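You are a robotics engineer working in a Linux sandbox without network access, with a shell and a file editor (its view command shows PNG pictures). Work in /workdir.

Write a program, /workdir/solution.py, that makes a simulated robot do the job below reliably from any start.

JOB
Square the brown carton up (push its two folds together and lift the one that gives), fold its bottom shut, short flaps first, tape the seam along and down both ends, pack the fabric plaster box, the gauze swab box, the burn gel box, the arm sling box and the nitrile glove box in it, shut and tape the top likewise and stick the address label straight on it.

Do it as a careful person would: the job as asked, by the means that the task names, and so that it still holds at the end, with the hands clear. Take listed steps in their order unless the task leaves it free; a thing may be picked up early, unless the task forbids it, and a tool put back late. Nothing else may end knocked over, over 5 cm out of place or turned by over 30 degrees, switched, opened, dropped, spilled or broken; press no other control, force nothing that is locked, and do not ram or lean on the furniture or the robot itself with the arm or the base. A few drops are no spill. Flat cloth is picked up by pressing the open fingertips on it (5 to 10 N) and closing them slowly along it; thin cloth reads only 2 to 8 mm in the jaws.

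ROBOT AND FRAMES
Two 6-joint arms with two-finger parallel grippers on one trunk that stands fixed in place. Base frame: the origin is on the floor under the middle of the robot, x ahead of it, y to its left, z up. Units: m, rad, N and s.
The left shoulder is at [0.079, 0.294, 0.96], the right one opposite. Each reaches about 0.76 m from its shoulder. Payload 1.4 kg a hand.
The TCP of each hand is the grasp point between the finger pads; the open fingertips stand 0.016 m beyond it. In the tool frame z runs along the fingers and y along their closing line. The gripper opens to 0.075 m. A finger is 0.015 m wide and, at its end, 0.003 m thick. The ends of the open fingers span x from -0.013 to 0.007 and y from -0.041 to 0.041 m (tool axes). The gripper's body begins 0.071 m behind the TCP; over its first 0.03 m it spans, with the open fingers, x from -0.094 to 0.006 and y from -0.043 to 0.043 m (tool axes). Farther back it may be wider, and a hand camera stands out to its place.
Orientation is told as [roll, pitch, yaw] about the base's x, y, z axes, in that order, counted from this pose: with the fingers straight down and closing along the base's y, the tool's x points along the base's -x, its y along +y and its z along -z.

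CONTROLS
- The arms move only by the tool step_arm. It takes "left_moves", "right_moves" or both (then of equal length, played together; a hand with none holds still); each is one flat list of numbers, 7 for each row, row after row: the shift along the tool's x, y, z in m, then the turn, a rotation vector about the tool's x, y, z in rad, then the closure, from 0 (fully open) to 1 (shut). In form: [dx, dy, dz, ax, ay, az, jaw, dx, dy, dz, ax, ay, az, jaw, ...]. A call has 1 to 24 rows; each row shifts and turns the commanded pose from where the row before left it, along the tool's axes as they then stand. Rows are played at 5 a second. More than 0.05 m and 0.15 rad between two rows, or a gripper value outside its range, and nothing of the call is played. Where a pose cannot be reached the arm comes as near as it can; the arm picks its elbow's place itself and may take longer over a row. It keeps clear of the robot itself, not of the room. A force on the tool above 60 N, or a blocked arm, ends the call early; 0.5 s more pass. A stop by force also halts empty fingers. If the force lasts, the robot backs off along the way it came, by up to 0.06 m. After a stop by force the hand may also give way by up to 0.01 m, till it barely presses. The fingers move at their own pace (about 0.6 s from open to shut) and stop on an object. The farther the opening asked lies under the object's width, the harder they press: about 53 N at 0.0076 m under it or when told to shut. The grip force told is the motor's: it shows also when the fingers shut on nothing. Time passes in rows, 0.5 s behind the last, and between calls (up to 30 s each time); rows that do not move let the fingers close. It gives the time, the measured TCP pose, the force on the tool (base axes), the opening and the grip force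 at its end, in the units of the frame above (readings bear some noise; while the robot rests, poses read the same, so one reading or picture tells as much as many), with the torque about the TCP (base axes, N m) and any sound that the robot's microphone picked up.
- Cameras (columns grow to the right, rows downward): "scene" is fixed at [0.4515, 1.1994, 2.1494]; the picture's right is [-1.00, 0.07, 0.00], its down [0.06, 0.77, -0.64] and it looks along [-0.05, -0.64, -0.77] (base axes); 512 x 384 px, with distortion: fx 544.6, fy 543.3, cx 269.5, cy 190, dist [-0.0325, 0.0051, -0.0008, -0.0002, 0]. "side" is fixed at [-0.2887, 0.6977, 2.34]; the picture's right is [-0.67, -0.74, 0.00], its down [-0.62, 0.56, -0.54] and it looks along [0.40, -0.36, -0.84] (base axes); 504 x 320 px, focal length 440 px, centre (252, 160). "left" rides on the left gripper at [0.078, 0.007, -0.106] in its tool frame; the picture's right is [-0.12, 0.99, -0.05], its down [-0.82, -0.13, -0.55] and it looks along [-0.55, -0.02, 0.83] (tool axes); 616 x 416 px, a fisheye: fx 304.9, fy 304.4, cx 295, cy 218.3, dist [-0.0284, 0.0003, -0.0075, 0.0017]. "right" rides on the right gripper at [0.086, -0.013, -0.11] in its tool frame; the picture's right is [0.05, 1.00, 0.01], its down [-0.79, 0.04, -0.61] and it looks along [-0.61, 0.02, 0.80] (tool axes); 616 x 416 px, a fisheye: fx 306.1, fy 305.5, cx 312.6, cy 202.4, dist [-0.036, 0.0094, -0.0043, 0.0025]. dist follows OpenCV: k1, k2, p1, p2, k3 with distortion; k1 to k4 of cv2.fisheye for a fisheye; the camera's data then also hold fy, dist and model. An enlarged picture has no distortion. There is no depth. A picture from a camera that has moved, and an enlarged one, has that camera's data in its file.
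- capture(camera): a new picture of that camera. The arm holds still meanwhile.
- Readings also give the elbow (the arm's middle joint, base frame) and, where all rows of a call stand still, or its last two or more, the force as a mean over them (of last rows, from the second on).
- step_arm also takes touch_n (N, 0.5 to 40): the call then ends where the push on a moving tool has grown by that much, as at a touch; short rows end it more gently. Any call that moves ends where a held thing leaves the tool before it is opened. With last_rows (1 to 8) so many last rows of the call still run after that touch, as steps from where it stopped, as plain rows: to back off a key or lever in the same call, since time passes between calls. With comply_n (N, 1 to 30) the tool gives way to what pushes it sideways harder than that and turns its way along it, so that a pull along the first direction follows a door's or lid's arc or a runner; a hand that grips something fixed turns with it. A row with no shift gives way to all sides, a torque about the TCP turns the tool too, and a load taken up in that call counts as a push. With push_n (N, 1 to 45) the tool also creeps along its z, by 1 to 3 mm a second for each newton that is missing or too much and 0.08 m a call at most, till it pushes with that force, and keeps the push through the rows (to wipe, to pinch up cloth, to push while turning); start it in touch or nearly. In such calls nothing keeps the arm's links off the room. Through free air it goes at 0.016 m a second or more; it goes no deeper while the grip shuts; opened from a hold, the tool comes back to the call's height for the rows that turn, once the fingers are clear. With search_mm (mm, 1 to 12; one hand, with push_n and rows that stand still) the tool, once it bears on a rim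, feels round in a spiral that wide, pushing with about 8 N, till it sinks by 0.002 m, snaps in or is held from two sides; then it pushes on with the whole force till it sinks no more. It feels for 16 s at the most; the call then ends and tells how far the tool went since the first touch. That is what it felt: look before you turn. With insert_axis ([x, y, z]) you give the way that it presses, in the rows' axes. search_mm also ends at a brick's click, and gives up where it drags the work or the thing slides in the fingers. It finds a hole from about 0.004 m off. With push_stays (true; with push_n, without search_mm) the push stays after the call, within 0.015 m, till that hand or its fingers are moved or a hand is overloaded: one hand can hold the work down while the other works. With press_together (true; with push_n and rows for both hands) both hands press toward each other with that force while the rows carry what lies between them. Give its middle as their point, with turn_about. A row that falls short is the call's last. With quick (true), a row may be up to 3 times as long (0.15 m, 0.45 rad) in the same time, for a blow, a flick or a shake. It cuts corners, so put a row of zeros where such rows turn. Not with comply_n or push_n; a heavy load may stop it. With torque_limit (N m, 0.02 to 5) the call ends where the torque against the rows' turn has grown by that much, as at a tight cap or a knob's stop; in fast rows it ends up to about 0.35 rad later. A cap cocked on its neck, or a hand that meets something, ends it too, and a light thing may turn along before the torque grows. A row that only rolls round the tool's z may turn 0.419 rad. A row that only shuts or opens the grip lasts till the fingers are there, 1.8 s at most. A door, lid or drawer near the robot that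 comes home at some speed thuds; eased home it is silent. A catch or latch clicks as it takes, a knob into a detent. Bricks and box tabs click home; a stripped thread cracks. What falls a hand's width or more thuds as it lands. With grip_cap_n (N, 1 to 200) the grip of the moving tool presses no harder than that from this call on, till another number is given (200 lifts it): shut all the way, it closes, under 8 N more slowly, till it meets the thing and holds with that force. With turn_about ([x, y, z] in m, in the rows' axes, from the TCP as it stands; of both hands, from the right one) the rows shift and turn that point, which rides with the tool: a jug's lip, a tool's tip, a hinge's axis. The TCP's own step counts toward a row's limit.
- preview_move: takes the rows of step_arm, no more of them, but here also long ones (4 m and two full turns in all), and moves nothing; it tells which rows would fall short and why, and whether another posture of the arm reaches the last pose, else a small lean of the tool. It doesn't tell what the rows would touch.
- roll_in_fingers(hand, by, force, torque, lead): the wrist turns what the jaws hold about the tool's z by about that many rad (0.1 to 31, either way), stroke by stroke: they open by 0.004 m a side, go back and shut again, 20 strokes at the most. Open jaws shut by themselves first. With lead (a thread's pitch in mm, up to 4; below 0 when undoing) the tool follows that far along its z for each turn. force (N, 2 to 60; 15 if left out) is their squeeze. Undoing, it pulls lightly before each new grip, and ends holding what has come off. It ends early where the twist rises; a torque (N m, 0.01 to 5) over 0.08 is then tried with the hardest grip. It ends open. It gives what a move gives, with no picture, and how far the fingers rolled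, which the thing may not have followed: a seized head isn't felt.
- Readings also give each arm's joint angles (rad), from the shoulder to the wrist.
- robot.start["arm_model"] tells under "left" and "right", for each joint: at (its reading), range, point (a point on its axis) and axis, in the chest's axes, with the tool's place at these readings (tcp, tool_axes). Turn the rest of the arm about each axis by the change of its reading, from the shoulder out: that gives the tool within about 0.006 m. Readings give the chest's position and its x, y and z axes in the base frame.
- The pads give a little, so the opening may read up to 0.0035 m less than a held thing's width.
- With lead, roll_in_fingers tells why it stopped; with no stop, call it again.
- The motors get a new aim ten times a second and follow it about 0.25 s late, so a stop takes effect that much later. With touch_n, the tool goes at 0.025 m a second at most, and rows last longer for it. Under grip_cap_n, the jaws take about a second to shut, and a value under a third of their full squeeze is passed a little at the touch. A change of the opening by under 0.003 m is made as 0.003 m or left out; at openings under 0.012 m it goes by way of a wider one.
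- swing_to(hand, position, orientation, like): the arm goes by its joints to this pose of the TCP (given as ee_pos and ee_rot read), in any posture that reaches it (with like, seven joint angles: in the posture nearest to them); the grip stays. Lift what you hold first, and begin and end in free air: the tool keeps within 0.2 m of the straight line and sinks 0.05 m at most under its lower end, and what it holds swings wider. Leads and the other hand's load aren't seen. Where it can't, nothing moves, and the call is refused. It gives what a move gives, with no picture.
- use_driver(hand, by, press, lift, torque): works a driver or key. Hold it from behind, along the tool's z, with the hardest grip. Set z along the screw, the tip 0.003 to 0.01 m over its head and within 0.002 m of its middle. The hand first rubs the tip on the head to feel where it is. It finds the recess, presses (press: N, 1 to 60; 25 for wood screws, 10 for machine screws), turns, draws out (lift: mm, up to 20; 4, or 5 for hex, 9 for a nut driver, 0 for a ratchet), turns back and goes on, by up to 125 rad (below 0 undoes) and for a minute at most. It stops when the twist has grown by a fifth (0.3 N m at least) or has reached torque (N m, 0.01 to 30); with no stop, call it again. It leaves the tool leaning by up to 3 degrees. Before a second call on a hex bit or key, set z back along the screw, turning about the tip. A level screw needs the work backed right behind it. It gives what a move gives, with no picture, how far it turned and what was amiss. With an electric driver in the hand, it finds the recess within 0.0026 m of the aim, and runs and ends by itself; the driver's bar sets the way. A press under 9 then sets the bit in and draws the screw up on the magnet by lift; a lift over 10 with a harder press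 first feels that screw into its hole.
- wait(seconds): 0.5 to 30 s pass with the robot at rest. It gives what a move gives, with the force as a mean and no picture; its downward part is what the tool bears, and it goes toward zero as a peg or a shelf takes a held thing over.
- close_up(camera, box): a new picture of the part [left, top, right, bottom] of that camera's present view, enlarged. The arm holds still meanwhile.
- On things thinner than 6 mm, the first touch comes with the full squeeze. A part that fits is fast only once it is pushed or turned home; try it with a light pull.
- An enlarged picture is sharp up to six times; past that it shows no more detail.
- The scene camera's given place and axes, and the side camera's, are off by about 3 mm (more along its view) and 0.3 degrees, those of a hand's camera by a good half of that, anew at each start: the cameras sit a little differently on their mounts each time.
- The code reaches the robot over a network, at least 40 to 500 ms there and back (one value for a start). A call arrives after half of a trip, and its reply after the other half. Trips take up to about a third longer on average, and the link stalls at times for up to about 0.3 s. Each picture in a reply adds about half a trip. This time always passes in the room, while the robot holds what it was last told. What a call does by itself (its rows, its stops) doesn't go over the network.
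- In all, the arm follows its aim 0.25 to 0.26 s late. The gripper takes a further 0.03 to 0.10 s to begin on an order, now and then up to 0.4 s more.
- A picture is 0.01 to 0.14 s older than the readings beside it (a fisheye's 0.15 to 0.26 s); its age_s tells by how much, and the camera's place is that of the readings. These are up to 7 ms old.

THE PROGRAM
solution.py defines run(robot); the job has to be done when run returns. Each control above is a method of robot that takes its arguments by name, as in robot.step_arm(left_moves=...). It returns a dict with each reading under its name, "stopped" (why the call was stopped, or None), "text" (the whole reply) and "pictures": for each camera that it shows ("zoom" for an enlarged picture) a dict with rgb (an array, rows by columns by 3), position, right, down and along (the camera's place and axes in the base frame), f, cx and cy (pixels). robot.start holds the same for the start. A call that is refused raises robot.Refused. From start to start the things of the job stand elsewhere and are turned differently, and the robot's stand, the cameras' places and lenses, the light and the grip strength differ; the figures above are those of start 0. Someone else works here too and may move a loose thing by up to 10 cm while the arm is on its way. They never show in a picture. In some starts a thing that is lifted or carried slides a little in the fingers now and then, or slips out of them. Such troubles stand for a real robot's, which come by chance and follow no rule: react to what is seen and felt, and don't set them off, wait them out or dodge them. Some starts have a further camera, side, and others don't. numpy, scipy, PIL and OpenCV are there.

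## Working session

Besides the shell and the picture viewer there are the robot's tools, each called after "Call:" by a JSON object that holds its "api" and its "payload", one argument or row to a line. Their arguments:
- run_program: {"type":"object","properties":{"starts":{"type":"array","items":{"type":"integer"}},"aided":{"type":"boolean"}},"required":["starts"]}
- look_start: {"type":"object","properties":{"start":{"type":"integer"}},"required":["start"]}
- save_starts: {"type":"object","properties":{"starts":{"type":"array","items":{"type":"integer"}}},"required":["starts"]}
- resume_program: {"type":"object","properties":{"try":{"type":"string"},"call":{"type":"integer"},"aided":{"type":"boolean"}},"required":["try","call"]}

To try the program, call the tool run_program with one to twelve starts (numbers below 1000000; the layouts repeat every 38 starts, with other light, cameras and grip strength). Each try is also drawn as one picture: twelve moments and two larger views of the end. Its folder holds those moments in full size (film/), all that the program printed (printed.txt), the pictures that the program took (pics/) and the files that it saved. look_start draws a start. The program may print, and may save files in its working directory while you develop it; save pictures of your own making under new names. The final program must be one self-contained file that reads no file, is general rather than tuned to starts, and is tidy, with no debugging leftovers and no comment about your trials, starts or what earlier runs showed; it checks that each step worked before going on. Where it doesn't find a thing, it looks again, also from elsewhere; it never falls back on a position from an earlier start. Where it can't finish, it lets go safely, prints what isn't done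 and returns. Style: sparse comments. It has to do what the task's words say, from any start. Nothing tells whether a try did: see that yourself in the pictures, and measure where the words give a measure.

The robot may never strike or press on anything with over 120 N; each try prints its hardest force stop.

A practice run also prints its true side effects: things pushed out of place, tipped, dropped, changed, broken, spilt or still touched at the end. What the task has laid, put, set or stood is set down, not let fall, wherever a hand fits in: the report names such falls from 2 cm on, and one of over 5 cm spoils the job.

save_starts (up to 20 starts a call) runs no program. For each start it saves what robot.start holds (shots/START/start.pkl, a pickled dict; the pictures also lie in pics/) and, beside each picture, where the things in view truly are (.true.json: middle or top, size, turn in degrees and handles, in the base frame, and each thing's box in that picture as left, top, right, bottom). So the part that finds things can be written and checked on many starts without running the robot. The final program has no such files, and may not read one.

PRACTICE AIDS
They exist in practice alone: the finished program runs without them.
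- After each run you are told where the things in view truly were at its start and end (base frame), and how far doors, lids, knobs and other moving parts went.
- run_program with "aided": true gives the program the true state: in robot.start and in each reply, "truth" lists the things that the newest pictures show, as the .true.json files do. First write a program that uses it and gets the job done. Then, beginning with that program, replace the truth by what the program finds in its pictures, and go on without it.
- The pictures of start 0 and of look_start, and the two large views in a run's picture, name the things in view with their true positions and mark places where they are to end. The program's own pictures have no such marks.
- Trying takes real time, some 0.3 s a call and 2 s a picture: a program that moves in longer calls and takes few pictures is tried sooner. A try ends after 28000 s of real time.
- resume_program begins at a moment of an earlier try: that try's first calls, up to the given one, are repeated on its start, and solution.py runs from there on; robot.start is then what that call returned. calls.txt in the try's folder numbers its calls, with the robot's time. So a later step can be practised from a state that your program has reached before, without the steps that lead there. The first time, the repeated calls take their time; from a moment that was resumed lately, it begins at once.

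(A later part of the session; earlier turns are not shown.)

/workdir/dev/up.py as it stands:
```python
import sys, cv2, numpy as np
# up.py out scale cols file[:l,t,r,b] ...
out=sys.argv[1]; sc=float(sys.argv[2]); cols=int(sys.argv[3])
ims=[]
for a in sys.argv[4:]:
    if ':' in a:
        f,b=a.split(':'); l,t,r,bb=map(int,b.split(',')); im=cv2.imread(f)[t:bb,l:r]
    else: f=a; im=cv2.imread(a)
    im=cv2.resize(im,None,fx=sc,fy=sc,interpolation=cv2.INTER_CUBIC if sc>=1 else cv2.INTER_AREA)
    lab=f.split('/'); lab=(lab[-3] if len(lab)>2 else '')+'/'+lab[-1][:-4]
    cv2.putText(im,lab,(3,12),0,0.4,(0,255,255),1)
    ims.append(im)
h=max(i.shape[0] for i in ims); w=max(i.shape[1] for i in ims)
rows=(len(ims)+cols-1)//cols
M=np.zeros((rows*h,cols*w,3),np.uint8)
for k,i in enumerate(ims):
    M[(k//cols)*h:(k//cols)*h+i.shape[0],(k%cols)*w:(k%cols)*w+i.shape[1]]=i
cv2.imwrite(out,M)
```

Call:
{"api": "run_program", "payload": {
  "starts": [382,386,389,393,395,401,406,411,415]
}}

```text
start 382: the program ran to its end; ended at 1887 s after 1164 calls; force stops 0; side effects: none; picture: runs/149_start382/film.png
truly, at the start (base frame, m): brown carton middle [0.466, 0.009, 0.737], turned -114.0 degrees; fabric plaster box middle [0.372, 0.221, 0.747], turned -1.0 degrees; brown carton inside top [0.425, 0.026, 0.813], turned -114.0 degrees; gauze swab box middle [0.52, 0.226, 0.753], turned 180.0 degrees; burn gel box middle [0.4, -0.491, 0.749], turned 34.0 degrees; arm sling box middle [0.568, -0.552, 0.749], turned -8.0 degrees; nitrile glove box middle [0.329, 0.322, 0.75], turned 77.0 degrees; address label middle [0.612, 0.279, 0.809], turned -98.0 degrees; red tape gun middle [0.5, -0.33, 0.763], turned -53.0 degrees; brown carton right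 wall middle [0.391, -0.161, 0.738], turned to 2.0 degrees (shut 90.0, open 0.0); brown carton back top flap middle [0.487, -0.164, 0.745], turned to 0.0 degrees (shut 90.0, open 0.0)
truly, at the end (base frame, m): brown carton middle [0.52, -0.042, 0.787], turned -45.0 degrees; fabric plaster box middle [0.48, -0.157, 0.754], turned 126.0 degrees; brown carton inside top [0.466, -0.096, 0.742], turned -45.0 degrees; gauze swab box middle [0.462, -0.044, 0.76], turned -52.0 degrees; burn gel box middle [0.535, -0.109, 0.756], turned 145.0 degrees; arm sling box middle [0.497, -0.076, 0.789], turned 141.0 degrees; nitrile glove box middle [0.467, -0.146, 0.782], turned 132.0 degrees; address label middle [0.491, -0.071, 0.839], turned -136.0 degrees
truly, parts that move: brown carton right wall turns from 90 (shut) to 0 (open) degrees: 2 at the start, 2 to 92.5 on the way, 89.8 at the end; brown carton back top flap turns from 90 (shut) to 0 (open) degrees: 0 at the start, -8.5 to 90.3 on the way, 90.1 at the end; brown carton right bottom flap turns from 90 (shut) to 0 (open) degrees: -0 at the start, -0.1 to 139.2 on the way, 89.7 at the end; brown carton back bottom flap turns from 90 (shut) to 0 (open) degrees: 0 at the start, -12.8 to 90.3 on the way, 90 at the end; brown carton back wall turns from 90 (shut) to 0 (open) degrees: 178 at the start, 45 to 178 on the way, 90.2 at the end; brown carton left bottom flap turns from 90 (shut) to 0 (open) degrees: 0 at the start, 0 to 145.3 on the way, 89.7 at the end; brown carton front bottom flap turns from 90 (shut) to 0 (open) degrees: 0 at the start, 0 to 90.3 on the way, 90 at the end; brown carton left wall turns from 90 (shut) to 0 (open) degrees: 2 at the start, 2 to 135 on the way, 89.8 at the end
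trouble: the burn gel box is no longer where it was
The job is done.

start 386: the program ran to its end; ended at 1793 s after 1095 calls; force stops 0; side effects: none; picture: runs/149_start386/film.png
truly, at the start (base frame, m): brown carton middle [0.426, 0.04, 0.748], turned -86.0 degrees; fabric plaster box middle [0.422, 0.257, 0.758], turned -172.0 degrees; brown carton inside top [0.381, 0.037, 0.824], turned -86.0 degrees; gauze swab box middle [0.345, -0.452, 0.763], turned 34.0 degrees; burn gel box middle [0.402, 0.38, 0.76], turned 1.0 degrees; arm sling box middle [0.315, 0.28, 0.76], turned 151.0 degrees; nitrile glove box middle [0.589, -0.439, 0.761], turned 120.0 degrees; address label middle [0.537, 0.292, 0.821], turned -86.0 degrees; red tape gun middle [0.476, -0.301, 0.775], turned 8.0 degrees; brown carton right bottom flap middle [0.353, -0.15, 0.75], turned to -0.0 degrees (shut 90.0, open 0.0); brown carton back bottom flap middle [0.347, -0.115, 0.757], turned to 0.0 degrees (shut 90.0, open 0.0); brown carton right wall middle [0.437, -0.145, 0.75], turned to 2.0 degrees (shut 90.0, open 0.0); label feeder middle [0.572, 0.294, 0.783], turned -86.0 degrees; brown carton back wall middle [0.435, -0.11, 0.757], turned to 178.0 degrees (shut 90.0, open 0.0)
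truly, at the end (base frame, m): brown carton middle [0.49, -0.048, 0.798], turned -41.0 degrees; fabric plaster box middle [0.45, -0.152, 0.793], turned -50.0 degrees; gauze swab box middle [0.433, -0.05, 0.771], turned 128.0 degrees; burn gel box middle [0.467, -0.085, 0.799], turned 145.0 degrees; arm sling box middle [0.457, -0.16, 0.767], turned -44.0 degrees; nitrile glove box middle [0.503, -0.112, 0.768], turned -42.0 degrees; address label middle [0.419, -0.132, 0.851], turned -131.0 degrees; red tape gun middle [0.481, -0.313, 0.775], turned 8.0 degrees; brown carton back wall middle [0.393, -0.167, 0.798], turned to 92.0 degrees (shut 90.0, open 0.0)
truly, parts that move: brown carton right bottom flap turns from 90 (shut) to 0 (open) degrees: -0 at the start, -0 to 146.8 on the way, 89.8 at the end; brown carton back bottom flap turns from 90 (shut) to 0 (open) degrees: 0 at the start, -12.3 to 90.3 on the way, 90 at the end; brown carton right wall turns from 90 (shut) to 0 (open) degrees: 2 at the start, 2 to 135 on the way, 88 at the end; brown carton back wall turns from 90 (shut) to 0 (open) degrees: 178 at the start, 45 to 178 on the way, 92 at the end; brown carton left bottom flap turns from 90 (shut) to 0 (open) degrees: 0 at the start, 0 to 148.8 on the way, 89.7 at the end; brown carton left wall turns from 90 (shut) to 0 (open) degrees: 2 at the start, 2 to 135 on the way, 88 at the end; brown carton left top flap turns from 90 (shut) to 0 (open) degrees: 0 at the start, 0 to 135.7 on the way, 89.9 at the end; brown carton front bottom flap turns from 90 (shut) to 0 (open) degrees: 0 at the start, 0 to 90.3 on the way, 90 at the end
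The job is done.

start 389: the program ran to its end; ended at 2235 s after 1288 calls; force stops 1, the hardest at 60 N; side effects: none; picture: runs/149_start389/film.png
truly, at the start (base frame, m): brown carton middle [0.347, 0.031, 0.752], turned -85.0 degrees; fabric plaster box middle [0.479, 0.33, 0.762], turned 124.0 degrees; brown carton inside top [0.303, 0.027, 0.828], turned -85.0 degrees; gauze swab box middle [0.313, 0.26, 0.768], turned 78.0 degrees; burn gel box middle [0.404, -0.518, 0.764], turned 91.0 degrees; arm sling box middle [0.313, 0.385, 0.764], turned 152.0 degrees; nitrile glove box middle [0.246, -0.513, 0.765], turned 6.0 degrees; address label middle [0.593, 0.217, 0.824], turned -95.0 degrees; red tape gun middle [0.384, -0.306, 0.778], turned -31.0 degrees; brown carton right wall middle [0.364, -0.153, 0.754], turned to 2.0 degrees (shut 90.0, open 0.0); brown carton back bottom flap middle [0.273, -0.126, 0.76], turned to 0.1 degrees (shut 90.0, open 0.0); brown carton back wall middle [0.361, -0.118, 0.76], turned to 178.0 degrees (shut 90.0, open 0.0); brown carton back top flap middle [0.449, -0.11, 0.76], turned to 0.0 degrees (shut 90.0, open 0.0)
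truly, at the end (base frame, m): brown carton middle [0.45, -0.083, 0.802], turned -59.0 degrees; burn gel box middle [0.389, -0.175, 0.801], turned -59.0 degrees; address label middle [0.42, -0.105, 0.854], turned -148.0 degrees; red tape gun middle [0.371, -0.321, 0.778], turned -30.0 degrees; brown carton back wall middle [0.321, -0.166, 0.802], turned to 91.2 degrees (shut 90.0, open 0.0); brown carton back top flap middle [0.353, -0.146, 0.852], turned to 90.1 degrees (shut 90.0, open 0.0); brown carton right top flap middle [0.423, -0.188, 0.849], turned to 89.9 degrees (shut 90.0, open 0.0); brown carton right wall middle [0.444, -0.22, 0.802], turned to 88.8 degrees (shut 90.0, open 0.0)
truly, parts that move: brown carton right wall turns from 90 (shut) to 0 (open) degrees: 2 at the start, 2 to 92.4 on the way, 88.8 at the end; brown carton back bottom flap turns from 90 (shut) to 0 (open) degrees: 0.1 at the start, -30.1 to 90.4 on the way, 90 at the end; brown carton back wall turns from 90 (shut) to 0 (open) degrees: 178 at the start, 45 to 178 on the way, 91.2 at the end; brown carton back top flap turns from 90 (shut) to 0 (open) degrees: 0 at the start, -8.3 to 90.3 on the way, 90.1 at the end; brown carton front bottom flap turns from 90 (shut) to 0 (open) degrees: 0 at the start, 0 to 90 on the way, 90 at the end; brown carton left wall turns from 90 (shut) to 0 (open) degrees: 2 at the start, 2 to 135 on the way, 88.8 at the end; brown carton left top flap turns from 90 (shut) to 0 (open) degrees: 0 at the start, 0 to 115.5 on the way, 89.9 at the end; brown carton left bottom flap turns from 90 (shut) to 0 (open) degrees: 0 at the start, 0 to 133.8 on the way, 89.7 at the end
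trouble: the arm sling box is no longer where it was
trouble: a move was stopped: stopped in row 3 (right hand): the force on the tool passed its limit at 60 N (the readings are from after the stop); the commanded pose is now the measured one
trouble: the near flap does not stay folded
The job is done.

start 393: the program ran to its end; ended at 1973 s after 1076 calls; force stops 0; side effects: none; picture: runs/149_start393/film.png
truly, at the start (base frame, m): brown carton middle [0.464, 0.102, 0.738], turned -91.0 degrees; fabric plaster box middle [0.491, 0.312, 0.749], turned -113.0 degrees; brown carton inside top [0.419, 0.103, 0.815], turned -91.0 degrees; gauze swab box middle [0.365, 0.32, 0.755], turned 80.0 degrees; burn gel box middle [0.414, -0.386, 0.751], turned -45.0 degrees; arm sling box middle [0.364, 0.411, 0.751], turned -92.0 degrees; nitrile glove box middle [0.51, -0.446, 0.752], turned 2.0 degrees; address label middle [0.61, 0.323, 0.812], turned -110.0 degrees; red tape gun middle [0.479, -0.25, 0.766], turned 11.0 degrees; brown carton right bottom flap middle [0.374, -0.081, 0.741], turned to -0.0 degrees (shut 90.0, open 0.0); brown carton right wall middle [0.459, -0.083, 0.741], turned to 2.0 degrees (shut 90.0, open 0.0); brown carton back bottom flap middle [0.371, -0.046, 0.748], turned to 0.0 degrees (shut 90.0, open 0.0)
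truly, at the end (base frame, m): brown carton middle [0.485, 0.02, 0.789], turned -65.0 degrees; fabric plaster box middle [0.41, -0.072, 0.756], turned -74.0 degrees; brown carton inside top [0.415, -0.012, 0.745], turned -65.0 degrees; gauze swab box middle [0.403, -0.054, 0.787], turned 106.0 degrees; burn gel box middle [0.438, 0.054, 0.758], turned 106.0 degrees; arm sling box middle [0.47, -0.039, 0.758], turned 115.0 degrees; nitrile glove box middle [0.446, 0.0, 0.788], turned 121.0 degrees; address label middle [0.452, 0.001, 0.842], turned -156.0 degrees
truly, parts that move: brown carton right bottom flap turns from 90 (shut) to 0 (open) degrees: -0 at the start, -0 to 140.4 on the way, 89.8 at the end; brown carton right wall turns from 90 (shut) to 0 (open) degrees: 2 at the start, 2 to 92.5 on the way, 89 at the end; brown carton back bottom flap turns from 90 (shut) to 0 (open) degrees: 0 at the start, -13.1 to 90.3 on the way, 90 at the end; brown carton left bottom flap turns from 90 (shut) to 0 (open) degrees: 0 at the start, 0 to 148.9 on the way, 89.7 at the end; brown carton left wall turns from 90 (shut) to 0 (open) degrees: 2 at the start, 2 to 135 on the way, 89 at the end; brown carton front bottom flap turns from 90 (shut) to 0 (open) degrees: 0 at the start, 0 to 90.3 on the way, 90 at the end; brown carton left top flap turns from 90 (shut) to 0 (open) degrees: 0 at the start, 0 to 145.5 on the way, 89.9 at the end; brown carton front top flap turns from 90 (shut) to 0 (open) degrees: 0 at the start, -0.6 to 90.3 on the way, 90.3 at the end
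The job is done.

start 395: the program ran to its end; ended at 2115 s after 1087 calls; force stops 0; side effects: none; picture: runs/149_start395/film.png
truly, at the start (base frame, m): brown carton middle [0.487, 0.217, 0.735], turned -79.0 degrees; fabric plaster box middle [0.535, -0.282, 0.746], turned -38.0 degrees; brown carton inside top [0.443, 0.208, 0.812], turned -79.0 degrees; gauze swab box middle [0.394, 0.459, 0.751], turned 94.0 degrees; burn gel box middle [0.396, 0.539, 0.747], turned 23.0 degrees; arm sling box middle [0.32, 0.409, 0.747], turned 100.0 degrees; nitrile glove box middle [0.632, -0.329, 0.748], turned -104.0 degrees; address label middle [0.566, 0.481, 0.808], turned -79.0 degrees; brown carton left bottom flap middle [0.397, 0.236, 0.742], turned to 0.0 degrees (shut 90.0, open 0.0); brown carton back bottom flap middle [0.427, 0.053, 0.744], turned to 0.0 degrees (shut 90.0, open 0.0); brown carton left wall middle [0.48, 0.251, 0.742], turned to 2.0 degrees (shut 90.0, open 0.0); brown carton front bottom flap middle [0.4, 0.2, 0.735], turned to 0.0 degrees (shut 90.0, open 0.0); brown carton left top flap middle [0.564, 0.267, 0.742], turned to 0.0 degrees (shut 90.0, open 0.0); brown carton back wall middle [0.514, 0.069, 0.744], turned to 178.0 degrees (shut 90.0, open 0.0); brown carton front top flap middle [0.574, 0.233, 0.735], turned to 0.0 degrees (shut 90.0, open 0.0); label feeder middle [0.6, 0.487, 0.771], turned -79.0 degrees
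truly, at the end (base frame, m): brown carton middle [0.532, 0.18, 0.786], turned -46.0 degrees; fabric plaster box middle [0.469, 0.186, 0.753], turned 123.0 degrees; brown carton inside top [0.477, 0.127, 0.741], turned -46.0 degrees; gauze swab box middle [0.527, 0.123, 0.759], turned -47.0 degrees; burn gel box middle [0.482, 0.069, 0.782], turned 124.0 degrees; arm sling box middle [0.487, 0.066, 0.754], turned -48.0 degrees; nitrile glove box middle [0.484, 0.158, 0.784], turned -47.0 degrees; address label middle [0.507, 0.154, 0.838], turned -137.0 degrees
truly, parts that move: brown carton left bottom flap turns from 90 (shut) to 0 (open) degrees: 0 at the start, 0 to 141.7 on the way, 89.7 at the end; brown carton back bottom flap turns from 90 (shut) to 0 (open) degrees: 0 at the start, -7.7 to 90.3 on the way, 90 at the end; brown carton left wall turns from 90 (shut) to 0 (open) degrees: 2 at the start, 2 to 135 on the way, 90.1 at the end; brown carton front bottom flap turns from 90 (shut) to 0 (open) degrees: 0 at the start, 0 to 90.3 on the way, 90 at the end; brown carton left top flap turns from 90 (shut) to 0 (open) degrees: 0 at the start, 0 to 118.5 on the way, 89.9 at the end; brown carton back wall turns from 90 (shut) to 0 (open) degrees: 178 at the start, 45 to 178 on the way, 89.9 at the end; brown carton front top flap turns from 90 (shut) to 0 (open) degrees: 0 at the start, 0 to 90.3 on the way, 90.2 at the end; brown carton back top flap turns from 90 (shut) to 0 (open) degrees: 0 at the start, -6.7 to 90.3 on the way, 90.1 at the end
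trouble: the gauze swab box is no longer where it was
The job is done.

start 401: the program ran to its end; ended at 2516 s after 1353 calls; force stops 0; side effects: none; picture: runs/149_start401/film.png
truly, at the start (base frame, m): brown carton middle [0.421, -0.008, 0.737], turned -103.0 degrees; fabric plaster box middle [0.419, 0.31, 0.748], turned -104.0 degrees; brown carton inside top [0.377, 0.002, 0.814], turned -103.0 degrees; gauze swab box middle [0.188, -0.46, 0.753], turned -7.0 degrees; burn gel box middle [0.431, -0.57, 0.75], turned -36.0 degrees; arm sling box middle [0.365, 0.18, 0.75], turned 29.0 degrees; nitrile glove box middle [0.643, 0.294, 0.751], turned 163.0 degrees; address label middle [0.503, 0.191, 0.81], turned -103.0 degrees; red tape gun middle [0.35, -0.349, 0.764], turned -55.0 degrees; brown carton right wall middle [0.379, -0.189, 0.739], turned to 2.0 degrees (shut 90.0, open 0.0); brown carton right top flap middle [0.462, -0.207, 0.739], turned to -0.0 degrees (shut 90.0, open 0.0); brown carton right bottom flap middle [0.297, -0.17, 0.739], turned to -0.0 degrees (shut 90.0, open 0.0); brown carton back wall middle [0.387, -0.154, 0.746], turned to 178.0 degrees (shut 90.0, open 0.0); label feeder middle [0.538, 0.184, 0.773], turned -103.0 degrees; brown carton back top flap middle [0.474, -0.174, 0.746], turned to 0.0 degrees (shut 90.0, open 0.0); brown carton back bottom flap middle [0.301, -0.135, 0.746], turned to 0.1 degrees (shut 90.0, open 0.0)
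truly, at the end (base frame, m): brown carton middle [0.47, -0.117, 0.788], turned -61.0 degrees; address label middle [0.418, -0.346, 0.735], turned 118.0 degrees; red tape gun middle [0.395, -0.492, 0.764], turned 29.0 degrees; brown carton back wall middle [0.338, -0.196, 0.788], turned to 92.0 degrees (shut 90.0, open 0.0); brown carton back top flap middle [0.371, -0.177, 0.838], turned to 90.1 degrees (shut 90.0, open 0.0); brown carton right wall middle [0.459, -0.254, 0.788], turned to 88.0 degrees (shut 90.0, open 0.0)
truly, parts that move: brown carton right wall turns from 90 (shut) to 0 (open) degrees: 2 at the start, 2 to 135 on the way, 88 at the end; brown carton right top flap turns from 90 (shut) to 0 (open) degrees: -0 at the start, -1.2 to 117.7 on the way, 89.8 at the end; brown carton right bottom flap turns from 90 (shut) to 0 (open) degrees: -0 at the start, -0 to 128.3 on the way, 89.7 at the end; brown carton back wall turns from 90 (shut) to 0 (open) degrees: 178 at the start, 45 to 178 on the way, 92 at the end; brown carton back top flap turns from 90 (shut) to 0 (open) degrees: 0 at the start, -7.7 to 90.3 on the way, 90.1 at the end; brown carton back bottom flap turns from 90 (shut) to 0 (open) degrees: 0.1 at the start, -16.4 to 90.3 on the way, 90 at the end; brown carton left bottom flap turns from 90 (shut) to 0 (open) degrees: 0 at the start, 0 to 138.2 on the way, 89.7 at the end; brown carton left wall turns from 90 (shut) to 0 (open) degrees: 2 at the start, 2 to 135 on the way, 88 at the end
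trouble: there is no room to push the carton's folds
trouble: a pose was out of reach
trouble: a pose was out of reach
trouble: the burn gel box has slipped out of the fingers
trouble: the tape gun has slipped out of the fingers
trouble: a pose was out of reach
trouble: the label is not seen to lie straight on the carton
trouble: the label is not seen to lie straight on the carton
trouble: the label is not seen to lie straight on the carton
trouble: the label is not seen to lie straight on the carton
trouble: the label is not seen to lie straight on the carton
Stopped, because the label is not seen to lie straight on the carton. Not done: stick the label on, put the tape gun back, take the hands away.

start 406: the program ran to its end; ended at 2074 s after 1181 calls; force stops 0; side effects: none; picture: runs/149_start406/film.png
truly, at the start (base frame, m): brown carton middle [0.501, 0.252, 0.735], turned -82.0 degrees; fabric plaster box middle [0.548, -0.244, 0.744], turned -94.0 degrees; brown carton inside top [0.457, 0.245, 0.811], turned -82.0 degrees; gauze swab box middle [0.281, 0.517, 0.75], turned 73.0 degrees; burn gel box middle [0.292, 0.386, 0.746], turned -72.0 degrees; arm sling box middle [0.759, -0.255, 0.746], turned -61.0 degrees; nitrile glove box middle [0.384, 0.437, 0.747], turned -130.0 degrees; address label middle [0.552, 0.501, 0.807], turned -81.0 degrees; brown carton left bottom flap middle [0.412, 0.275, 0.741], turned to 0.0 degrees (shut 90.0, open 0.0); brown carton front bottom flap middle [0.413, 0.24, 0.735], turned to 0.0 degrees (shut 90.0, open 0.0); brown carton back bottom flap middle [0.433, 0.091, 0.743], turned to 0.0 degrees (shut 90.0, open 0.0); brown carton left wall middle [0.496, 0.287, 0.741],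 turned to 2.0 degrees (shut 90.0, open 0.0); brown carton left top flap middle [0.58, 0.298, 0.741], turned to 0.0 degrees (shut 90.0, open 0.0); brown carton back wall middle [0.521, 0.103, 0.743], turned to 178.0 degrees (shut 90.0, open 0.0); label feeder middle [0.587, 0.506, 0.77], turned -81.0 degrees; brown carton front top flap middle [0.589, 0.264, 0.735], turned to 0.0 degrees (shut 90.0, open 0.0)
truly, at the end (base frame, m): brown carton middle [0.484, 0.371, 0.784], turned -47.0 degrees; brown carton inside top [0.428, 0.318, 0.74], turned -47.0 degrees; address label middle [0.459, 0.343, 0.837], turned -137.0 degrees; brown carton left top flap middle [0.38, 0.371, 0.831], turned to 89.9 degrees (shut 90.0, open 0.0); brown carton left wall middle [0.353, 0.398, 0.785], turned to 88.0 degrees (shut 90.0, open 0.0); brown carton back top flap middle [0.403, 0.288, 0.835], turned to 90.1 degrees (shut 90.0, open 0.0); brown carton front top flap middle [0.456, 0.345, 0.835], turned to 90.2 degrees (shut 90.0, open 0.0); brown carton left bottom flap middle [0.38, 0.371, 0.738], turned to 89.7 degrees (shut 90.0, open 0.0); brown carton back wall middle [0.375, 0.262, 0.785], turned to 92.0 degrees (shut 90.0, open 0.0); brown carton right top flap middle [0.479, 0.262, 0.831], turned to 89.9 degrees (shut 90.0, open 0.0)
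truly, parts that move: brown carton left bottom flap turns from 90 (shut) to 0 (open) degrees: 0 at the start, 0 to 147.5 on the way, 89.7 at the end; brown carton front bottom flap turns from 90 (shut) to 0 (open) degrees: 0 at the start, 0 to 90.3 on the way, 90 at the end; brown carton back bottom flap turns from 90 (shut) to 0 (open) degrees: 0 at the start, -9.7 to 90.3 on the way, 90 at the end; brown carton left wall turns from 90 (shut) to 0 (open) degrees: 2 at the start, 2 to 135 on the way, 88 at the end; brown carton left top flap turns from 90 (shut) to 0 (open) degrees: 0 at the start, 0 to 131.8 on the way, 89.9 at the end; brown carton back wall turns from 90 (shut) to 0 (open) degrees: 178 at the start, 45 to 178 on the way, 92 at the end; brown carton front top flap turns from 90 (shut) to 0 (open) degrees: 0 at the start, -0.6 to 90.3 on the way, 90.2 at the end; brown carton back top flap turns from 90 (shut) to 0 (open) degrees: 0 at the start, -5.4 to 90.3 on the way, 90.1 at the end
trouble: the arm sling box is no longer where it was
The job is done.

start 411: the program ran to its end; ended at 1847 s after 1111 calls; force stops 0; side effects: none; picture: runs/149_start411/film.png
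truly, at the start (base frame, m): brown carton middle [0.48, 0.177, 0.752], turned -83.0 degrees; fabric plaster box middle [0.592, -0.289, 0.762], turned -1.0 degrees; brown carton inside top [0.436, 0.171, 0.828], turned -83.0 degrees; gauze swab box middle [0.469, 0.503, 0.768], turned -131.0 degrees; burn gel box middle [0.501, 0.318, 0.764], turned 4.0 degrees; arm sling box middle [0.37, 0.416, 0.764], turned -10.0 degrees; nitrile glove box middle [0.579, -0.37, 0.765], turned 35.0 degrees; address label middle [0.576, 0.435, 0.825], turned -83.0 degrees; brown carton back bottom flap middle [0.411, 0.017, 0.761], turned to 0.0 degrees (shut 90.0, open 0.0); brown carton left bottom flap middle [0.392, 0.201, 0.758], turned to 0.0 degrees (shut 90.0, open 0.0); brown carton front bottom flap middle [0.392, 0.166, 0.752], turned to 0.0 degrees (shut 90.0, open 0.0); brown carton back wall middle [0.499, 0.028, 0.761], turned to 178.0 degrees (shut 90.0, open 0.0); brown carton left wall middle [0.476, 0.212, 0.758], turned to 2.0 degrees (shut 90.0, open 0.0); red tape gun middle [0.544, -0.176, 0.779], turned 26.0 degrees; brown carton left top flap middle [0.56, 0.222, 0.758], turned to 0.0 degrees (shut 90.0, open 0.0); brown carton back top flap middle [0.587, 0.039, 0.761], turned to 0.0 degrees (shut 90.0, open 0.0)
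truly, at the end (base frame, m): brown carton middle [0.518, 0.114, 0.802], turned -50.0 degrees; fabric plaster box middle [0.467, 0.012, 0.769], turned 152.0 degrees; brown carton inside top [0.459, 0.065, 0.758], turned -50.0 degrees; gauze swab box middle [0.52, 0.06, 0.775], turned -43.0 degrees; burn gel box middle [0.466, 0.014, 0.796], turned 123.0 degrees; arm sling box middle [0.486, 0.09, 0.804], turned 121.0 degrees; nitrile glove box middle [0.463, 0.129, 0.772], turned 129.0 degrees; address label middle [0.491, 0.089, 0.855], turned -140.0 degrees; brown carton left wall middle [0.388, 0.15, 0.802], turned to 88.8 degrees (shut 90.0, open 0.0)
truly, parts that move: brown carton back bottom flap turns from 90 (shut) to 0 (open) degrees: 0 at the start, -8.8 to 90.3 on the way, 90 at the end; brown carton left bottom flap turns from 90 (shut) to 0 (open) degrees: 0 at the start, 0 to 151 on the way, 89.7 at the end; brown carton front bottom flap turns from 90 (shut) to 0 (open) degrees: 0 at the start, 0 to 90.3 on the way, 90 at the end; brown carton back wall turns from 90 (shut) to 0 (open) degrees: 178 at the start, 45 to 178 on the way, 91.2 at the end; brown carton left wall turns from 90 (shut) to 0 (open) degrees: 2 at the start, 2 to 135 on the way, 88.8 at the end; brown carton left top flap turns from 90 (shut) to 0 (open) degrees: 0 at the start, -0.2 to 126.4 on the way, 89.9 at the end; brown carton back top flap turns from 90 (shut) to 0 (open) degrees: 0 at the start, -5.1 to 90.3 on the way, 90.1 at the end; brown carton front top flap turns from 90 (shut) to 0 (open) degrees: 0 at the start, -1.4 to 90.3 on the way, 90.2 at the end
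The job is done.

start 415: the program ran to its end; ended at 2439 s after 1539 calls; force stops 0; side effects: none; picture: runs/149_start415/film.png
truly, at the start (base frame, m): brown carton middle [0.508, 0.161, 0.75], turned -75.0 degrees; fabric plaster box middle [0.508, -0.338, 0.761], turned -114.0 degrees; brown carton inside top [0.465, 0.149, 0.827], turned -75.0 degrees; gauze swab box middle [0.424, 0.501, 0.766], turned 15.0 degrees; burn gel box middle [0.625, -0.316, 0.763], turned -109.0 degrees; arm sling box middle [0.577, 0.506, 0.763], turned 18.0 degrees; nitrile glove box middle [0.45, 0.351, 0.764], turned 92.0 degrees; address label middle [0.667, 0.426, 0.823], turned -89.0 degrees; red tape gun middle [0.608, -0.162, 0.777], turned -10.0 degrees; brown carton right bottom flap middle [0.474, -0.04, 0.753], turned to -0.0 degrees (shut 90.0, open 0.0)
truly, at the end (base frame, m): brown carton middle [0.618, 0.147, 0.801], turned -52.0 degrees; brown carton inside top [0.557, 0.1, 0.756], turned -52.0 degrees; address label middle [0.59, 0.121, 0.853], turned -142.0 degrees
truly, parts that move: brown carton right bottom flap turns from 90 (shut) to 0 (open) degrees: -0 at the start, -0 to 147.1 on the way, 89.7 at the end; brown carton left bottom flap turns from 90 (shut) to 0 (open) degrees: 0 at the start, 0 to 147.5 on the way, 89.7 at the end; brown carton left wall turns from 90 (shut) to 0 (open) degrees: 2 at the start, 2 to 135 on the way, 87.4 at the end; brown carton front bottom flap turns from 90 (shut) to 0 (open) degrees: 0 at the start, 0 to 90.3 on the way, 90 at the end; brown carton left top flap turns from 90 (shut) to 0 (open) degrees: 0 at the start, 0 to 116.8 on the way, 89.9 at the end; brown carton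 front top flap turns from 90 (shut) to 0 (open) degrees: 0 at the start, -0.7 to 90.3 on the way, 90.2 at the end; brown carton back bottom flap turns from 90 (shut) to 0 (open) degrees: 0 at the start, -10.2 to 90.3 on the way, 90 at the end; brown carton back wall turns from 90 (shut) to 0 (open) degrees: 178 at the start, 45 to 178 on the way, 92.6 at the end
trouble: the nitrile glove box has slipped out of the fingers
trouble: the fabric plaster box was not gripped
trouble: a move was stopped: stopped in row 4 (right hand): the arm was blocked (hand on something outside); the commanded pose is now the measured one
trouble: the burn gel box is no longer where it was
trouble: a pose was out of reach
trouble: the left arm finds no free way
trouble: the tape gun has turned in the fingers
The job is done.
```

```bash
cd /workdir; python3 dev/ends.py 149 view/a.png; cd runs/149_start401; awk '{printf "%s:%s ", $1, substr($4,1,2)}' calls.txt | tail -c 1000; ls film; ls pics | sort -n | tail -100 | grep png | tr '\n' ' '
```

```text
1229:st 1230:st 1231:st 1232:st 1233:st 1234:st 1235:st 1236:st 1237:st 1238:st 1239:cl 1240:cl 1241:cl 1242:cl 1243:st 1244:st 1245:st 1246:st 1247:st 1248:cl 1249:cl 1250:ca 1251:ca 1252:ca 1253:ca 1254:st 1255:st 1256:st 1257:st 1258:st 1259:st 1260:st 1261:st 1262:st 1263:st 1264:st 1265:cl 1266:cl 1267:cl 1268:cl 1269:st 1270:st 1271:st 1272:st 1273:cl 1274:cl 1275:ca 1276:ca 1277:ca 1278:ca 1279:st 1280:st 1281:st 1282:st 1283:st 1284:st 1285:st 1286:st 1287:st 1288:st 1289:st 1290:cl 1291:cl 1292:cl 1293:cl 1294:st 1295:st 1296:st 1297:st 1298:st 1299:cl 1300:cl 1301:ca 1302:ca 1303:ca 1304:ca 1305:st 1306:st 1307:st 1308:st 1309:st 1310:st 1311:st 1312:st 1313:st 1314:st 1315:st 1316:st 1317:st 1318:cl 1319:cl 1320:cl 1321:cl 1322:st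 1323:st 1324:st 1325:st 1326:st 1327:cl 1328:cl 1329:ca 1330:ca 1331:ca 1332:ca 1333:st 1334:st 1335:st 1336:st 1337:st 1338:st 1339:st 1340:st 1341:st 1342:st 1343:st 1344:st 1345:cl 1346:cl 1347:cl 1348:cl 1349:st 1350:st 1351:st 1352:st 1353:st 00_0s.png
01_64s.png
02_150s.png
03_281s.png
04_515s.png
05_715s.png
06_979s.png
07_1209s.png
08_1652s.png
09_2222s.png
10_2342s.png
11_2516s.png
1284_zoom.png 1285_zoom.png 1286_scene.png 1287_side.png 1288_left.png 1289_right.png 1304_zoom.png 1305_zoom.png 1306_zoom.png 1307_zoom.png 1313_zoom.png 1314_zoom.png 1315_scene.png 1316_side.png 1317_left.png 1318_right.png 1330_zoom.png 1331_zoom.png 1332_zoom.png 1333_zoom.png 1338_zoom.png 1339_zoom.png 1340_scene.png 1341_side.png 1342_left.png 1343_right.png 1355_zoom.png 1356_zoom.png 1357_zoom.png 1358_zoom.png 1364_zoom.png 1365_zoom.png 1366_scene.png 1367_side.png 1368_left.png 1369_right.png 1383_zoom.png 1384_zoom.png 1385_zoom.png 1386_zoom.png 1392_zoom.png 1393_zoom.png 1394_scene.png 1395_side.png 1396_left.png 1397_right.png 1410_zoom.png 1411_zoom.png 1412_zoom.png 1413_zoom.png 
```

View /workdir/view/a.png

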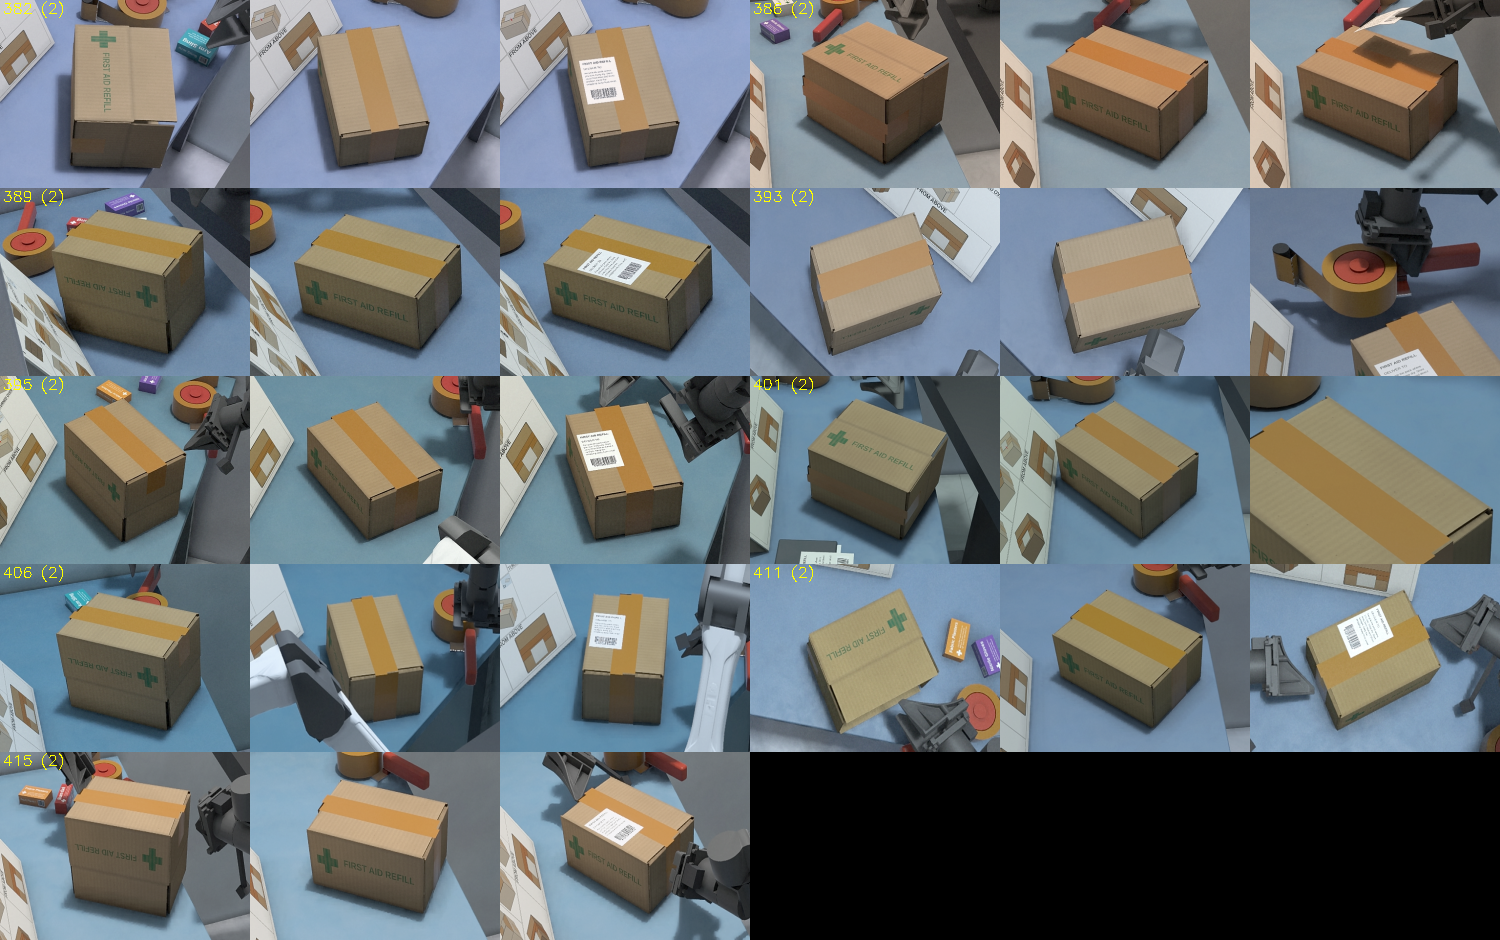

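```bash
cd /workdir/runs/149_start401; awk '$1>1150 && $1<1232 {printf "%s:%s@%d ", $1, substr($4,1,2), $2}' calls.txt; echo; ls pics | sort -n | grep png | awk -F_ '$1>1180 && $1<1286' | tr '\n' ' '
```

```text
1151:st@2071 1152:st@2072 1153:st@2074 1154:st@2075 1155:st@2076 1156:st@2078 1157:st@2080 1158:st@2082 1159:st@2084 1160:st@2086 1161:st@2087 1162:st@2089 1163:st@2094 1164:st@2096 1165:st@2104 1166:st@2109 1167:cl@2110 1168:st@2111 1169:st@2112 1170:st@2114 1171:st@2115 1172:st@2116 1173:st@2117 1174:st@2119 1175:st@2120 1176:st@2122 1177:cl@2123 1178:cl@2123 1179:cl@2124 1180:cl@2125 1181:st@2131 1182:st@2132 1183:st@2134 1184:st@2144 1185:st@2149 1186:cl@2150 1187:cl@2150 1188:st@2154 1189:st@2155 1190:st@2156 1191:st@2158 1192:st@2164 1193:cl@2164 1194:cl@2165 1195:st@2170 1196:cl@2171 1197:cl@2171 1198:st@2173 1199:st@2174 1200:st@2175 1201:st@2179 1202:st@2181 1203:st@2187 1204:st@2189 1205:st@2191 1206:st@2192 1207:st@2194 1208:st@2195 1209:st@2197 1210:st@2199 1211:st@2200 1212:st@2202 1213:st@2203 1214:st@2209 1215:st@2211 1216:sw@2212 1217:st@2218 1218:st@2220 1219:cl@2220 1220:cl@2221 1221:ca@2222 1222:ca@2222 1223:ca@2223 1224:ca@2224 1225:st@2226 1226:st@2231 1227:st@2232 1228:st@2233 1229:st@2235 1230:st@2239 1231:st@2245 
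1231_zoom.png 1242_zoom.png 1243_zoom.png 1244_zoom.png 1245_zoom.png 1251_zoom.png 1252_zoom.png 1258_zoom.png 1259_zoom.png 1261_zoom.png 1262_zoom.png 1284_zoom.png 1285_zoom.png 
```

```bash
cd /workdir; P=runs/149_start401/pics; python3 dev/up.py view/a.png 0.75 3 $P/1261_zoom.png $P/1262_zoom.png $P/1284_zoom.png $P/1286_scene.png $P/1288_left.png $P/1289_right.png
```

```text
(no output)
```

View /workdir/view/a.png

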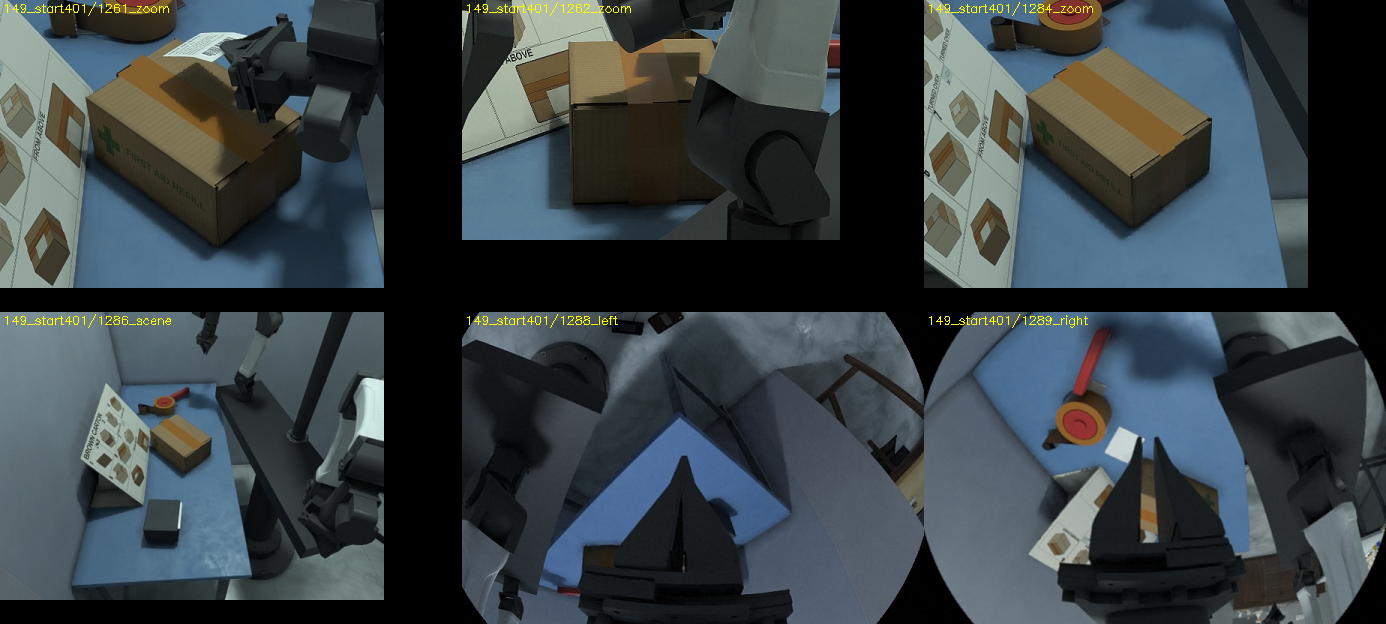

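```bash
cd /workdir; cat > dev/peek_prog.py <<'EOF'
import cv2,numpy as np
def run(robot):
    r=robot.wait(seconds=0.5)
    for h in ('left','right'): print(h,r[h+'_ee_pos'],r[h+'_ee_rot'],r[h+'_gripper_width'],r[h+'_wrist_force'])
    p=(np.array(r['left_ee_pos'])+r['right_ee_pos'])/2 if P is None else np.array(P); ims=[]
    for cam in ('scene','side'):
        try: c=robot.capture(camera=cam)
        except robot.Refused: continue
        d=c['pictures'][cam]; v=p-d['position']; z=v@d['along']; u=d['cx']+d['f']*(v@d['right'])/z; w=d['cy']+d['f']*(v@d['down'])/z; s=d['f']*R/z
        c=robot.close_up(camera=cam,box=[int(x) for x in(u-s,w-.75*s,u+s,w+.75*s)]); ims.append(c['pictures']['zoom']['rgb'])
        if cam=='scene': print([(t['name'][-16:],t['centre'],t.get('now')) for t in c.get('truth',[]) if W in t['name']])
    for cam in ('left','right'): ims.append(robot.capture(camera=cam)['pictures'][cam]['rgb'])
    cv2.imwrite('m.png',np.hstack([cv2.resize((255*(i[...,::-1]/255.)**.7).astype(np.uint8),(400,300)) for i in ims]))
EOF
(cat dev/peek_prog.py; echo "P=(0.37,-0.17,0.87);R=0.2;W='address'") > solution.py
```

```text
(no output)
```

Call:
{"api": "resume_program", "payload": {
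  "try": "149_start401",
  "call": 1207,
  "aided": true
}}

```text
start 401: the program ran to its end; ended at 2199 s after 7 calls; force stops 0; side effects: rc label is still touched; picture: runs/150_start401/film.png
truly, at the start (base frame, m): brown carton middle [0.421, -0.008, 0.737], turned -103.0 degrees; fabric plaster box middle [0.419, 0.31, 0.748], turned -104.0 degrees; brown carton inside top [0.377, 0.002, 0.814], turned -103.0 degrees; gauze swab box middle [0.188, -0.46, 0.753], turned -7.0 degrees; burn gel box middle [0.431, -0.57, 0.75], turned -36.0 degrees; arm sling box middle [0.365, 0.18, 0.75], turned 29.0 degrees; nitrile glove box middle [0.643, 0.294, 0.751], turned 163.0 degrees; address label middle [0.503, 0.191, 0.81], turned -103.0 degrees; red tape gun middle [0.35, -0.349, 0.764], turned -55.0 degrees; brown carton right wall middle [0.379, -0.189, 0.739], turned to 2.0 degrees (shut 90.0, open 0.0); brown carton right top flap middle [0.462, -0.207, 0.739], turned to -0.0 degrees (shut 90.0, open 0.0); brown carton right bottom flap middle [0.297, -0.17, 0.739], turned to -0.0 degrees (shut 90.0, open 0.0); brown carton back wall middle [0.387, -0.154, 0.746], turned to 178.0 degrees (shut 90.0, open 0.0); label feeder middle [0.538, 0.184, 0.773], turned -103.0 degrees; brown carton back top flap middle [0.474, -0.174, 0.746], turned to 0.0 degrees (shut 90.0, open 0.0); brown carton back bottom flap middle [0.301, -0.135, 0.746], turned to 0.1 degrees (shut 90.0, open 0.0)
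truly, at the end (base frame, m): brown carton middle [0.469, -0.105, 0.788], turned -58.0 degrees; address label middle [0.377, -0.168, 0.849], turned -148.0 degrees; brown carton back top flap middle [0.375, -0.171, 0.838], turned to 90.2 degrees (shut 90.0, open 0.0); brown carton left top flap middle [0.367, -0.085, 0.834], turned to 89.9 degrees (shut 90.0, open 0.0); brown carton front top flap middle [0.437, -0.125, 0.838], turned to 90.1 degrees (shut 90.0, open 0.0); brown carton right top flap middle [0.444, -0.211, 0.834], turned to 89.9 degrees (shut 90.0, open 0.0); brown carton back wall middle [0.342, -0.191, 0.788], turned to 92.0 degrees (shut 90.0, open 0.0); brown carton left wall middle [0.346, -0.053, 0.788], turned to 88.0 degrees (shut 90.0, open 0.0); brown carton back bottom flap middle [0.375, -0.171, 0.737], turned to 90.0 degrees (shut 90.0, open 0.0); brown carton right wall middle [0.466, -0.242, 0.788], turned to 88.0 degrees (shut 90.0, open 0.0); carton leaflet middle [0.651, -0.136, 0.868], turned -102.0 degrees; red tape gun middle [0.395, -0.492, 0.764], turned 29.0 degrees; label feeder middle [0.535, 0.189, 0.773], turned -107.0 degrees
truly, parts that move: brown carton right wall turns from 90 (shut) to 0 (open) degrees: 2 at the start, 2 to 135 on the way, 88 at the end; brown carton right top flap turns from 90 (shut) to 0 (open) degrees: -0 at the start, -1.2 to 117.7 on the way, 89.9 at the end; brown carton right bottom flap turns from 90 (shut) to 0 (open) degrees: -0 at the start, -0 to 128.3 on the way, 89.7 at the end; brown carton back wall turns from 90 (shut) to 0 (open) degrees: 178 at the start, 45 to 178 on the way, 92 at the end; brown carton back top flap turns from 90 (shut) to 0 (open) degrees: 0 at the start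, -7.7 to 90.3 on the way, 90.2 at the end; brown carton back bottom flap turns from 90 (shut) to 0 (open) degrees: 0.1 at the start, -16.4 to 90.3 on the way, 90 at the end; brown carton left bottom flap turns from 90 (shut) to 0 (open) degrees: 0 at the start, 0 to 138.2 on the way, 89.7 at the end; brown carton left wall turns from 90 (shut) to 0 (open) degrees: 2 at the start, 2 to 135 on the way, 88 at the end
left [0.3815, -0.1862, 0.8643] [-0.429, 0.178, 0.503] 0.0 [0.3, 0.3, 9.1]
right [0.3404, -0.1293, 0.8518] [-1.236, -0.169, 0.815] 0.0003 [0.8, -1.8, -0.7]
[('address label', [0.377, -0.168, 0.849], None)]
```

Call:
{"api": "resume_program", "payload": {
  "try": "149_start401",
  "call": 1211,
  "aided": true
}}

```text
start 401: the program ran to its end; ended at 2205 s after 7 calls; force stops 0; side effects: rc label is still touched; picture: runs/151_start401/film.png
truly, at the start (base frame, m): brown carton middle [0.421, -0.008, 0.737], turned -103.0 degrees; fabric plaster box middle [0.419, 0.31, 0.748], turned -104.0 degrees; brown carton inside top [0.377, 0.002, 0.814], turned -103.0 degrees; gauze swab box middle [0.188, -0.46, 0.753], turned -7.0 degrees; burn gel box middle [0.431, -0.57, 0.75], turned -36.0 degrees; arm sling box middle [0.365, 0.18, 0.75], turned 29.0 degrees; nitrile glove box middle [0.643, 0.294, 0.751], turned 163.0 degrees; address label middle [0.503, 0.191, 0.81], turned -103.0 degrees; red tape gun middle [0.35, -0.349, 0.764], turned -55.0 degrees; brown carton right wall middle [0.379, -0.189, 0.739], turned to 2.0 degrees (shut 90.0, open 0.0); brown carton right top flap middle [0.462, -0.207, 0.739], turned to -0.0 degrees (shut 90.0, open 0.0); brown carton right bottom flap middle [0.297, -0.17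, 0.739], turned to -0.0 degrees (shut 90.0, open 0.0); brown carton back wall middle [0.387, -0.154, 0.746], turned to 178.0 degrees (shut 90.0, open 0.0); label feeder middle [0.538, 0.184, 0.773], turned -103.0 degrees; brown carton back top flap middle [0.474, -0.174, 0.746], turned to 0.0 degrees (shut 90.0, open 0.0); brown carton back bottom flap middle [0.301, -0.135, 0.746], turned to 0.1 degrees (shut 90.0, open 0.0)
truly, at the end (base frame, m): brown carton middle [0.469, -0.105, 0.788], turned -58.0 degrees; address label middle [0.376, -0.167, 0.845], turned -148.0 degrees; brown carton back top flap middle [0.375, -0.171, 0.838], turned to 90.2 degrees (shut 90.0, open 0.0); brown carton left top flap middle [0.367, -0.085, 0.834], turned to 89.9 degrees (shut 90.0, open 0.0); brown carton front top flap middle [0.437, -0.125, 0.838], turned to 90.1 degrees (shut 90.0, open 0.0); brown carton right top flap middle [0.444, -0.211, 0.834], turned to 89.9 degrees (shut 90.0, open 0.0); brown carton back wall middle [0.342, -0.191, 0.788], turned to 92.0 degrees (shut 90.0, open 0.0); brown carton left wall middle [0.346, -0.053, 0.788], turned to 88.0 degrees (shut 90.0, open 0.0); brown carton right wall middle [0.466, -0.242, 0.788], turned to 88.0 degrees (shut 90.0, open 0.0); carton leaflet middle [0.651, -0.136, 0.868], turned -102.0 degrees; red tape gun middle [0.395, -0.492, 0.764], turned 29.0 degrees; label feeder middle [0.535, 0.189, 0.773], turned -107.0 degrees
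truly, parts that move: brown carton right wall turns from 90 (shut) to 0 (open) degrees: 2 at the start, 2 to 88 on the way, 88 at the end; brown carton right top flap turns from 90 (shut) to 0 (open) degrees: -0 at the start, -0 to 89.9 on the way, 89.9 at the end; brown carton right bottom flap turns from 90 (shut) to 0 (open) degrees: -0 at the start, -0 to -0 on the way, -0 at the end; brown carton back wall turns from 90 (shut) to 0 (open) degrees: 178 at the start, 92 to 178 on the way, 92 at the end; brown carton back top flap turns from 90 (shut) to 0 (open) degrees: 0 at the start, 0 to 90.2 on the way, 90.2 at the end; brown carton back bottom flap turns from 90 (shut) to 0 (open) degrees: 0.1 at the start, 0.1 to 90 on the way, 90 at the end; brown carton left top flap turns from 90 (shut) to 0 (open) degrees: 89.9 at the start, 89.9 to 89.9 on the way, 89.9 at the end; brown carton front top flap turns from 90 (shut) to 0 (open) degrees: 90.2 at the start, 90.1 to 90.2 on the way, 90.1 at the end
left [0.3837, -0.1861, 0.8691] [-0.433, 0.187, 0.501] 0.0 [-1.6, 2.3, -0.1]
right [0.3377, -0.1215, 0.853] [-1.234, -0.166, 0.822] 0.0085 [0.0, 1.4, -0.4]
[('address label', [0.376, -0.167, 0.845], None)]
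```

```bash
cd /workdir; python3 dev/up.py view/a.png 1 1 runs/150_start401/m.png runs/151_start401/m.png
```

```text
(no output)
```

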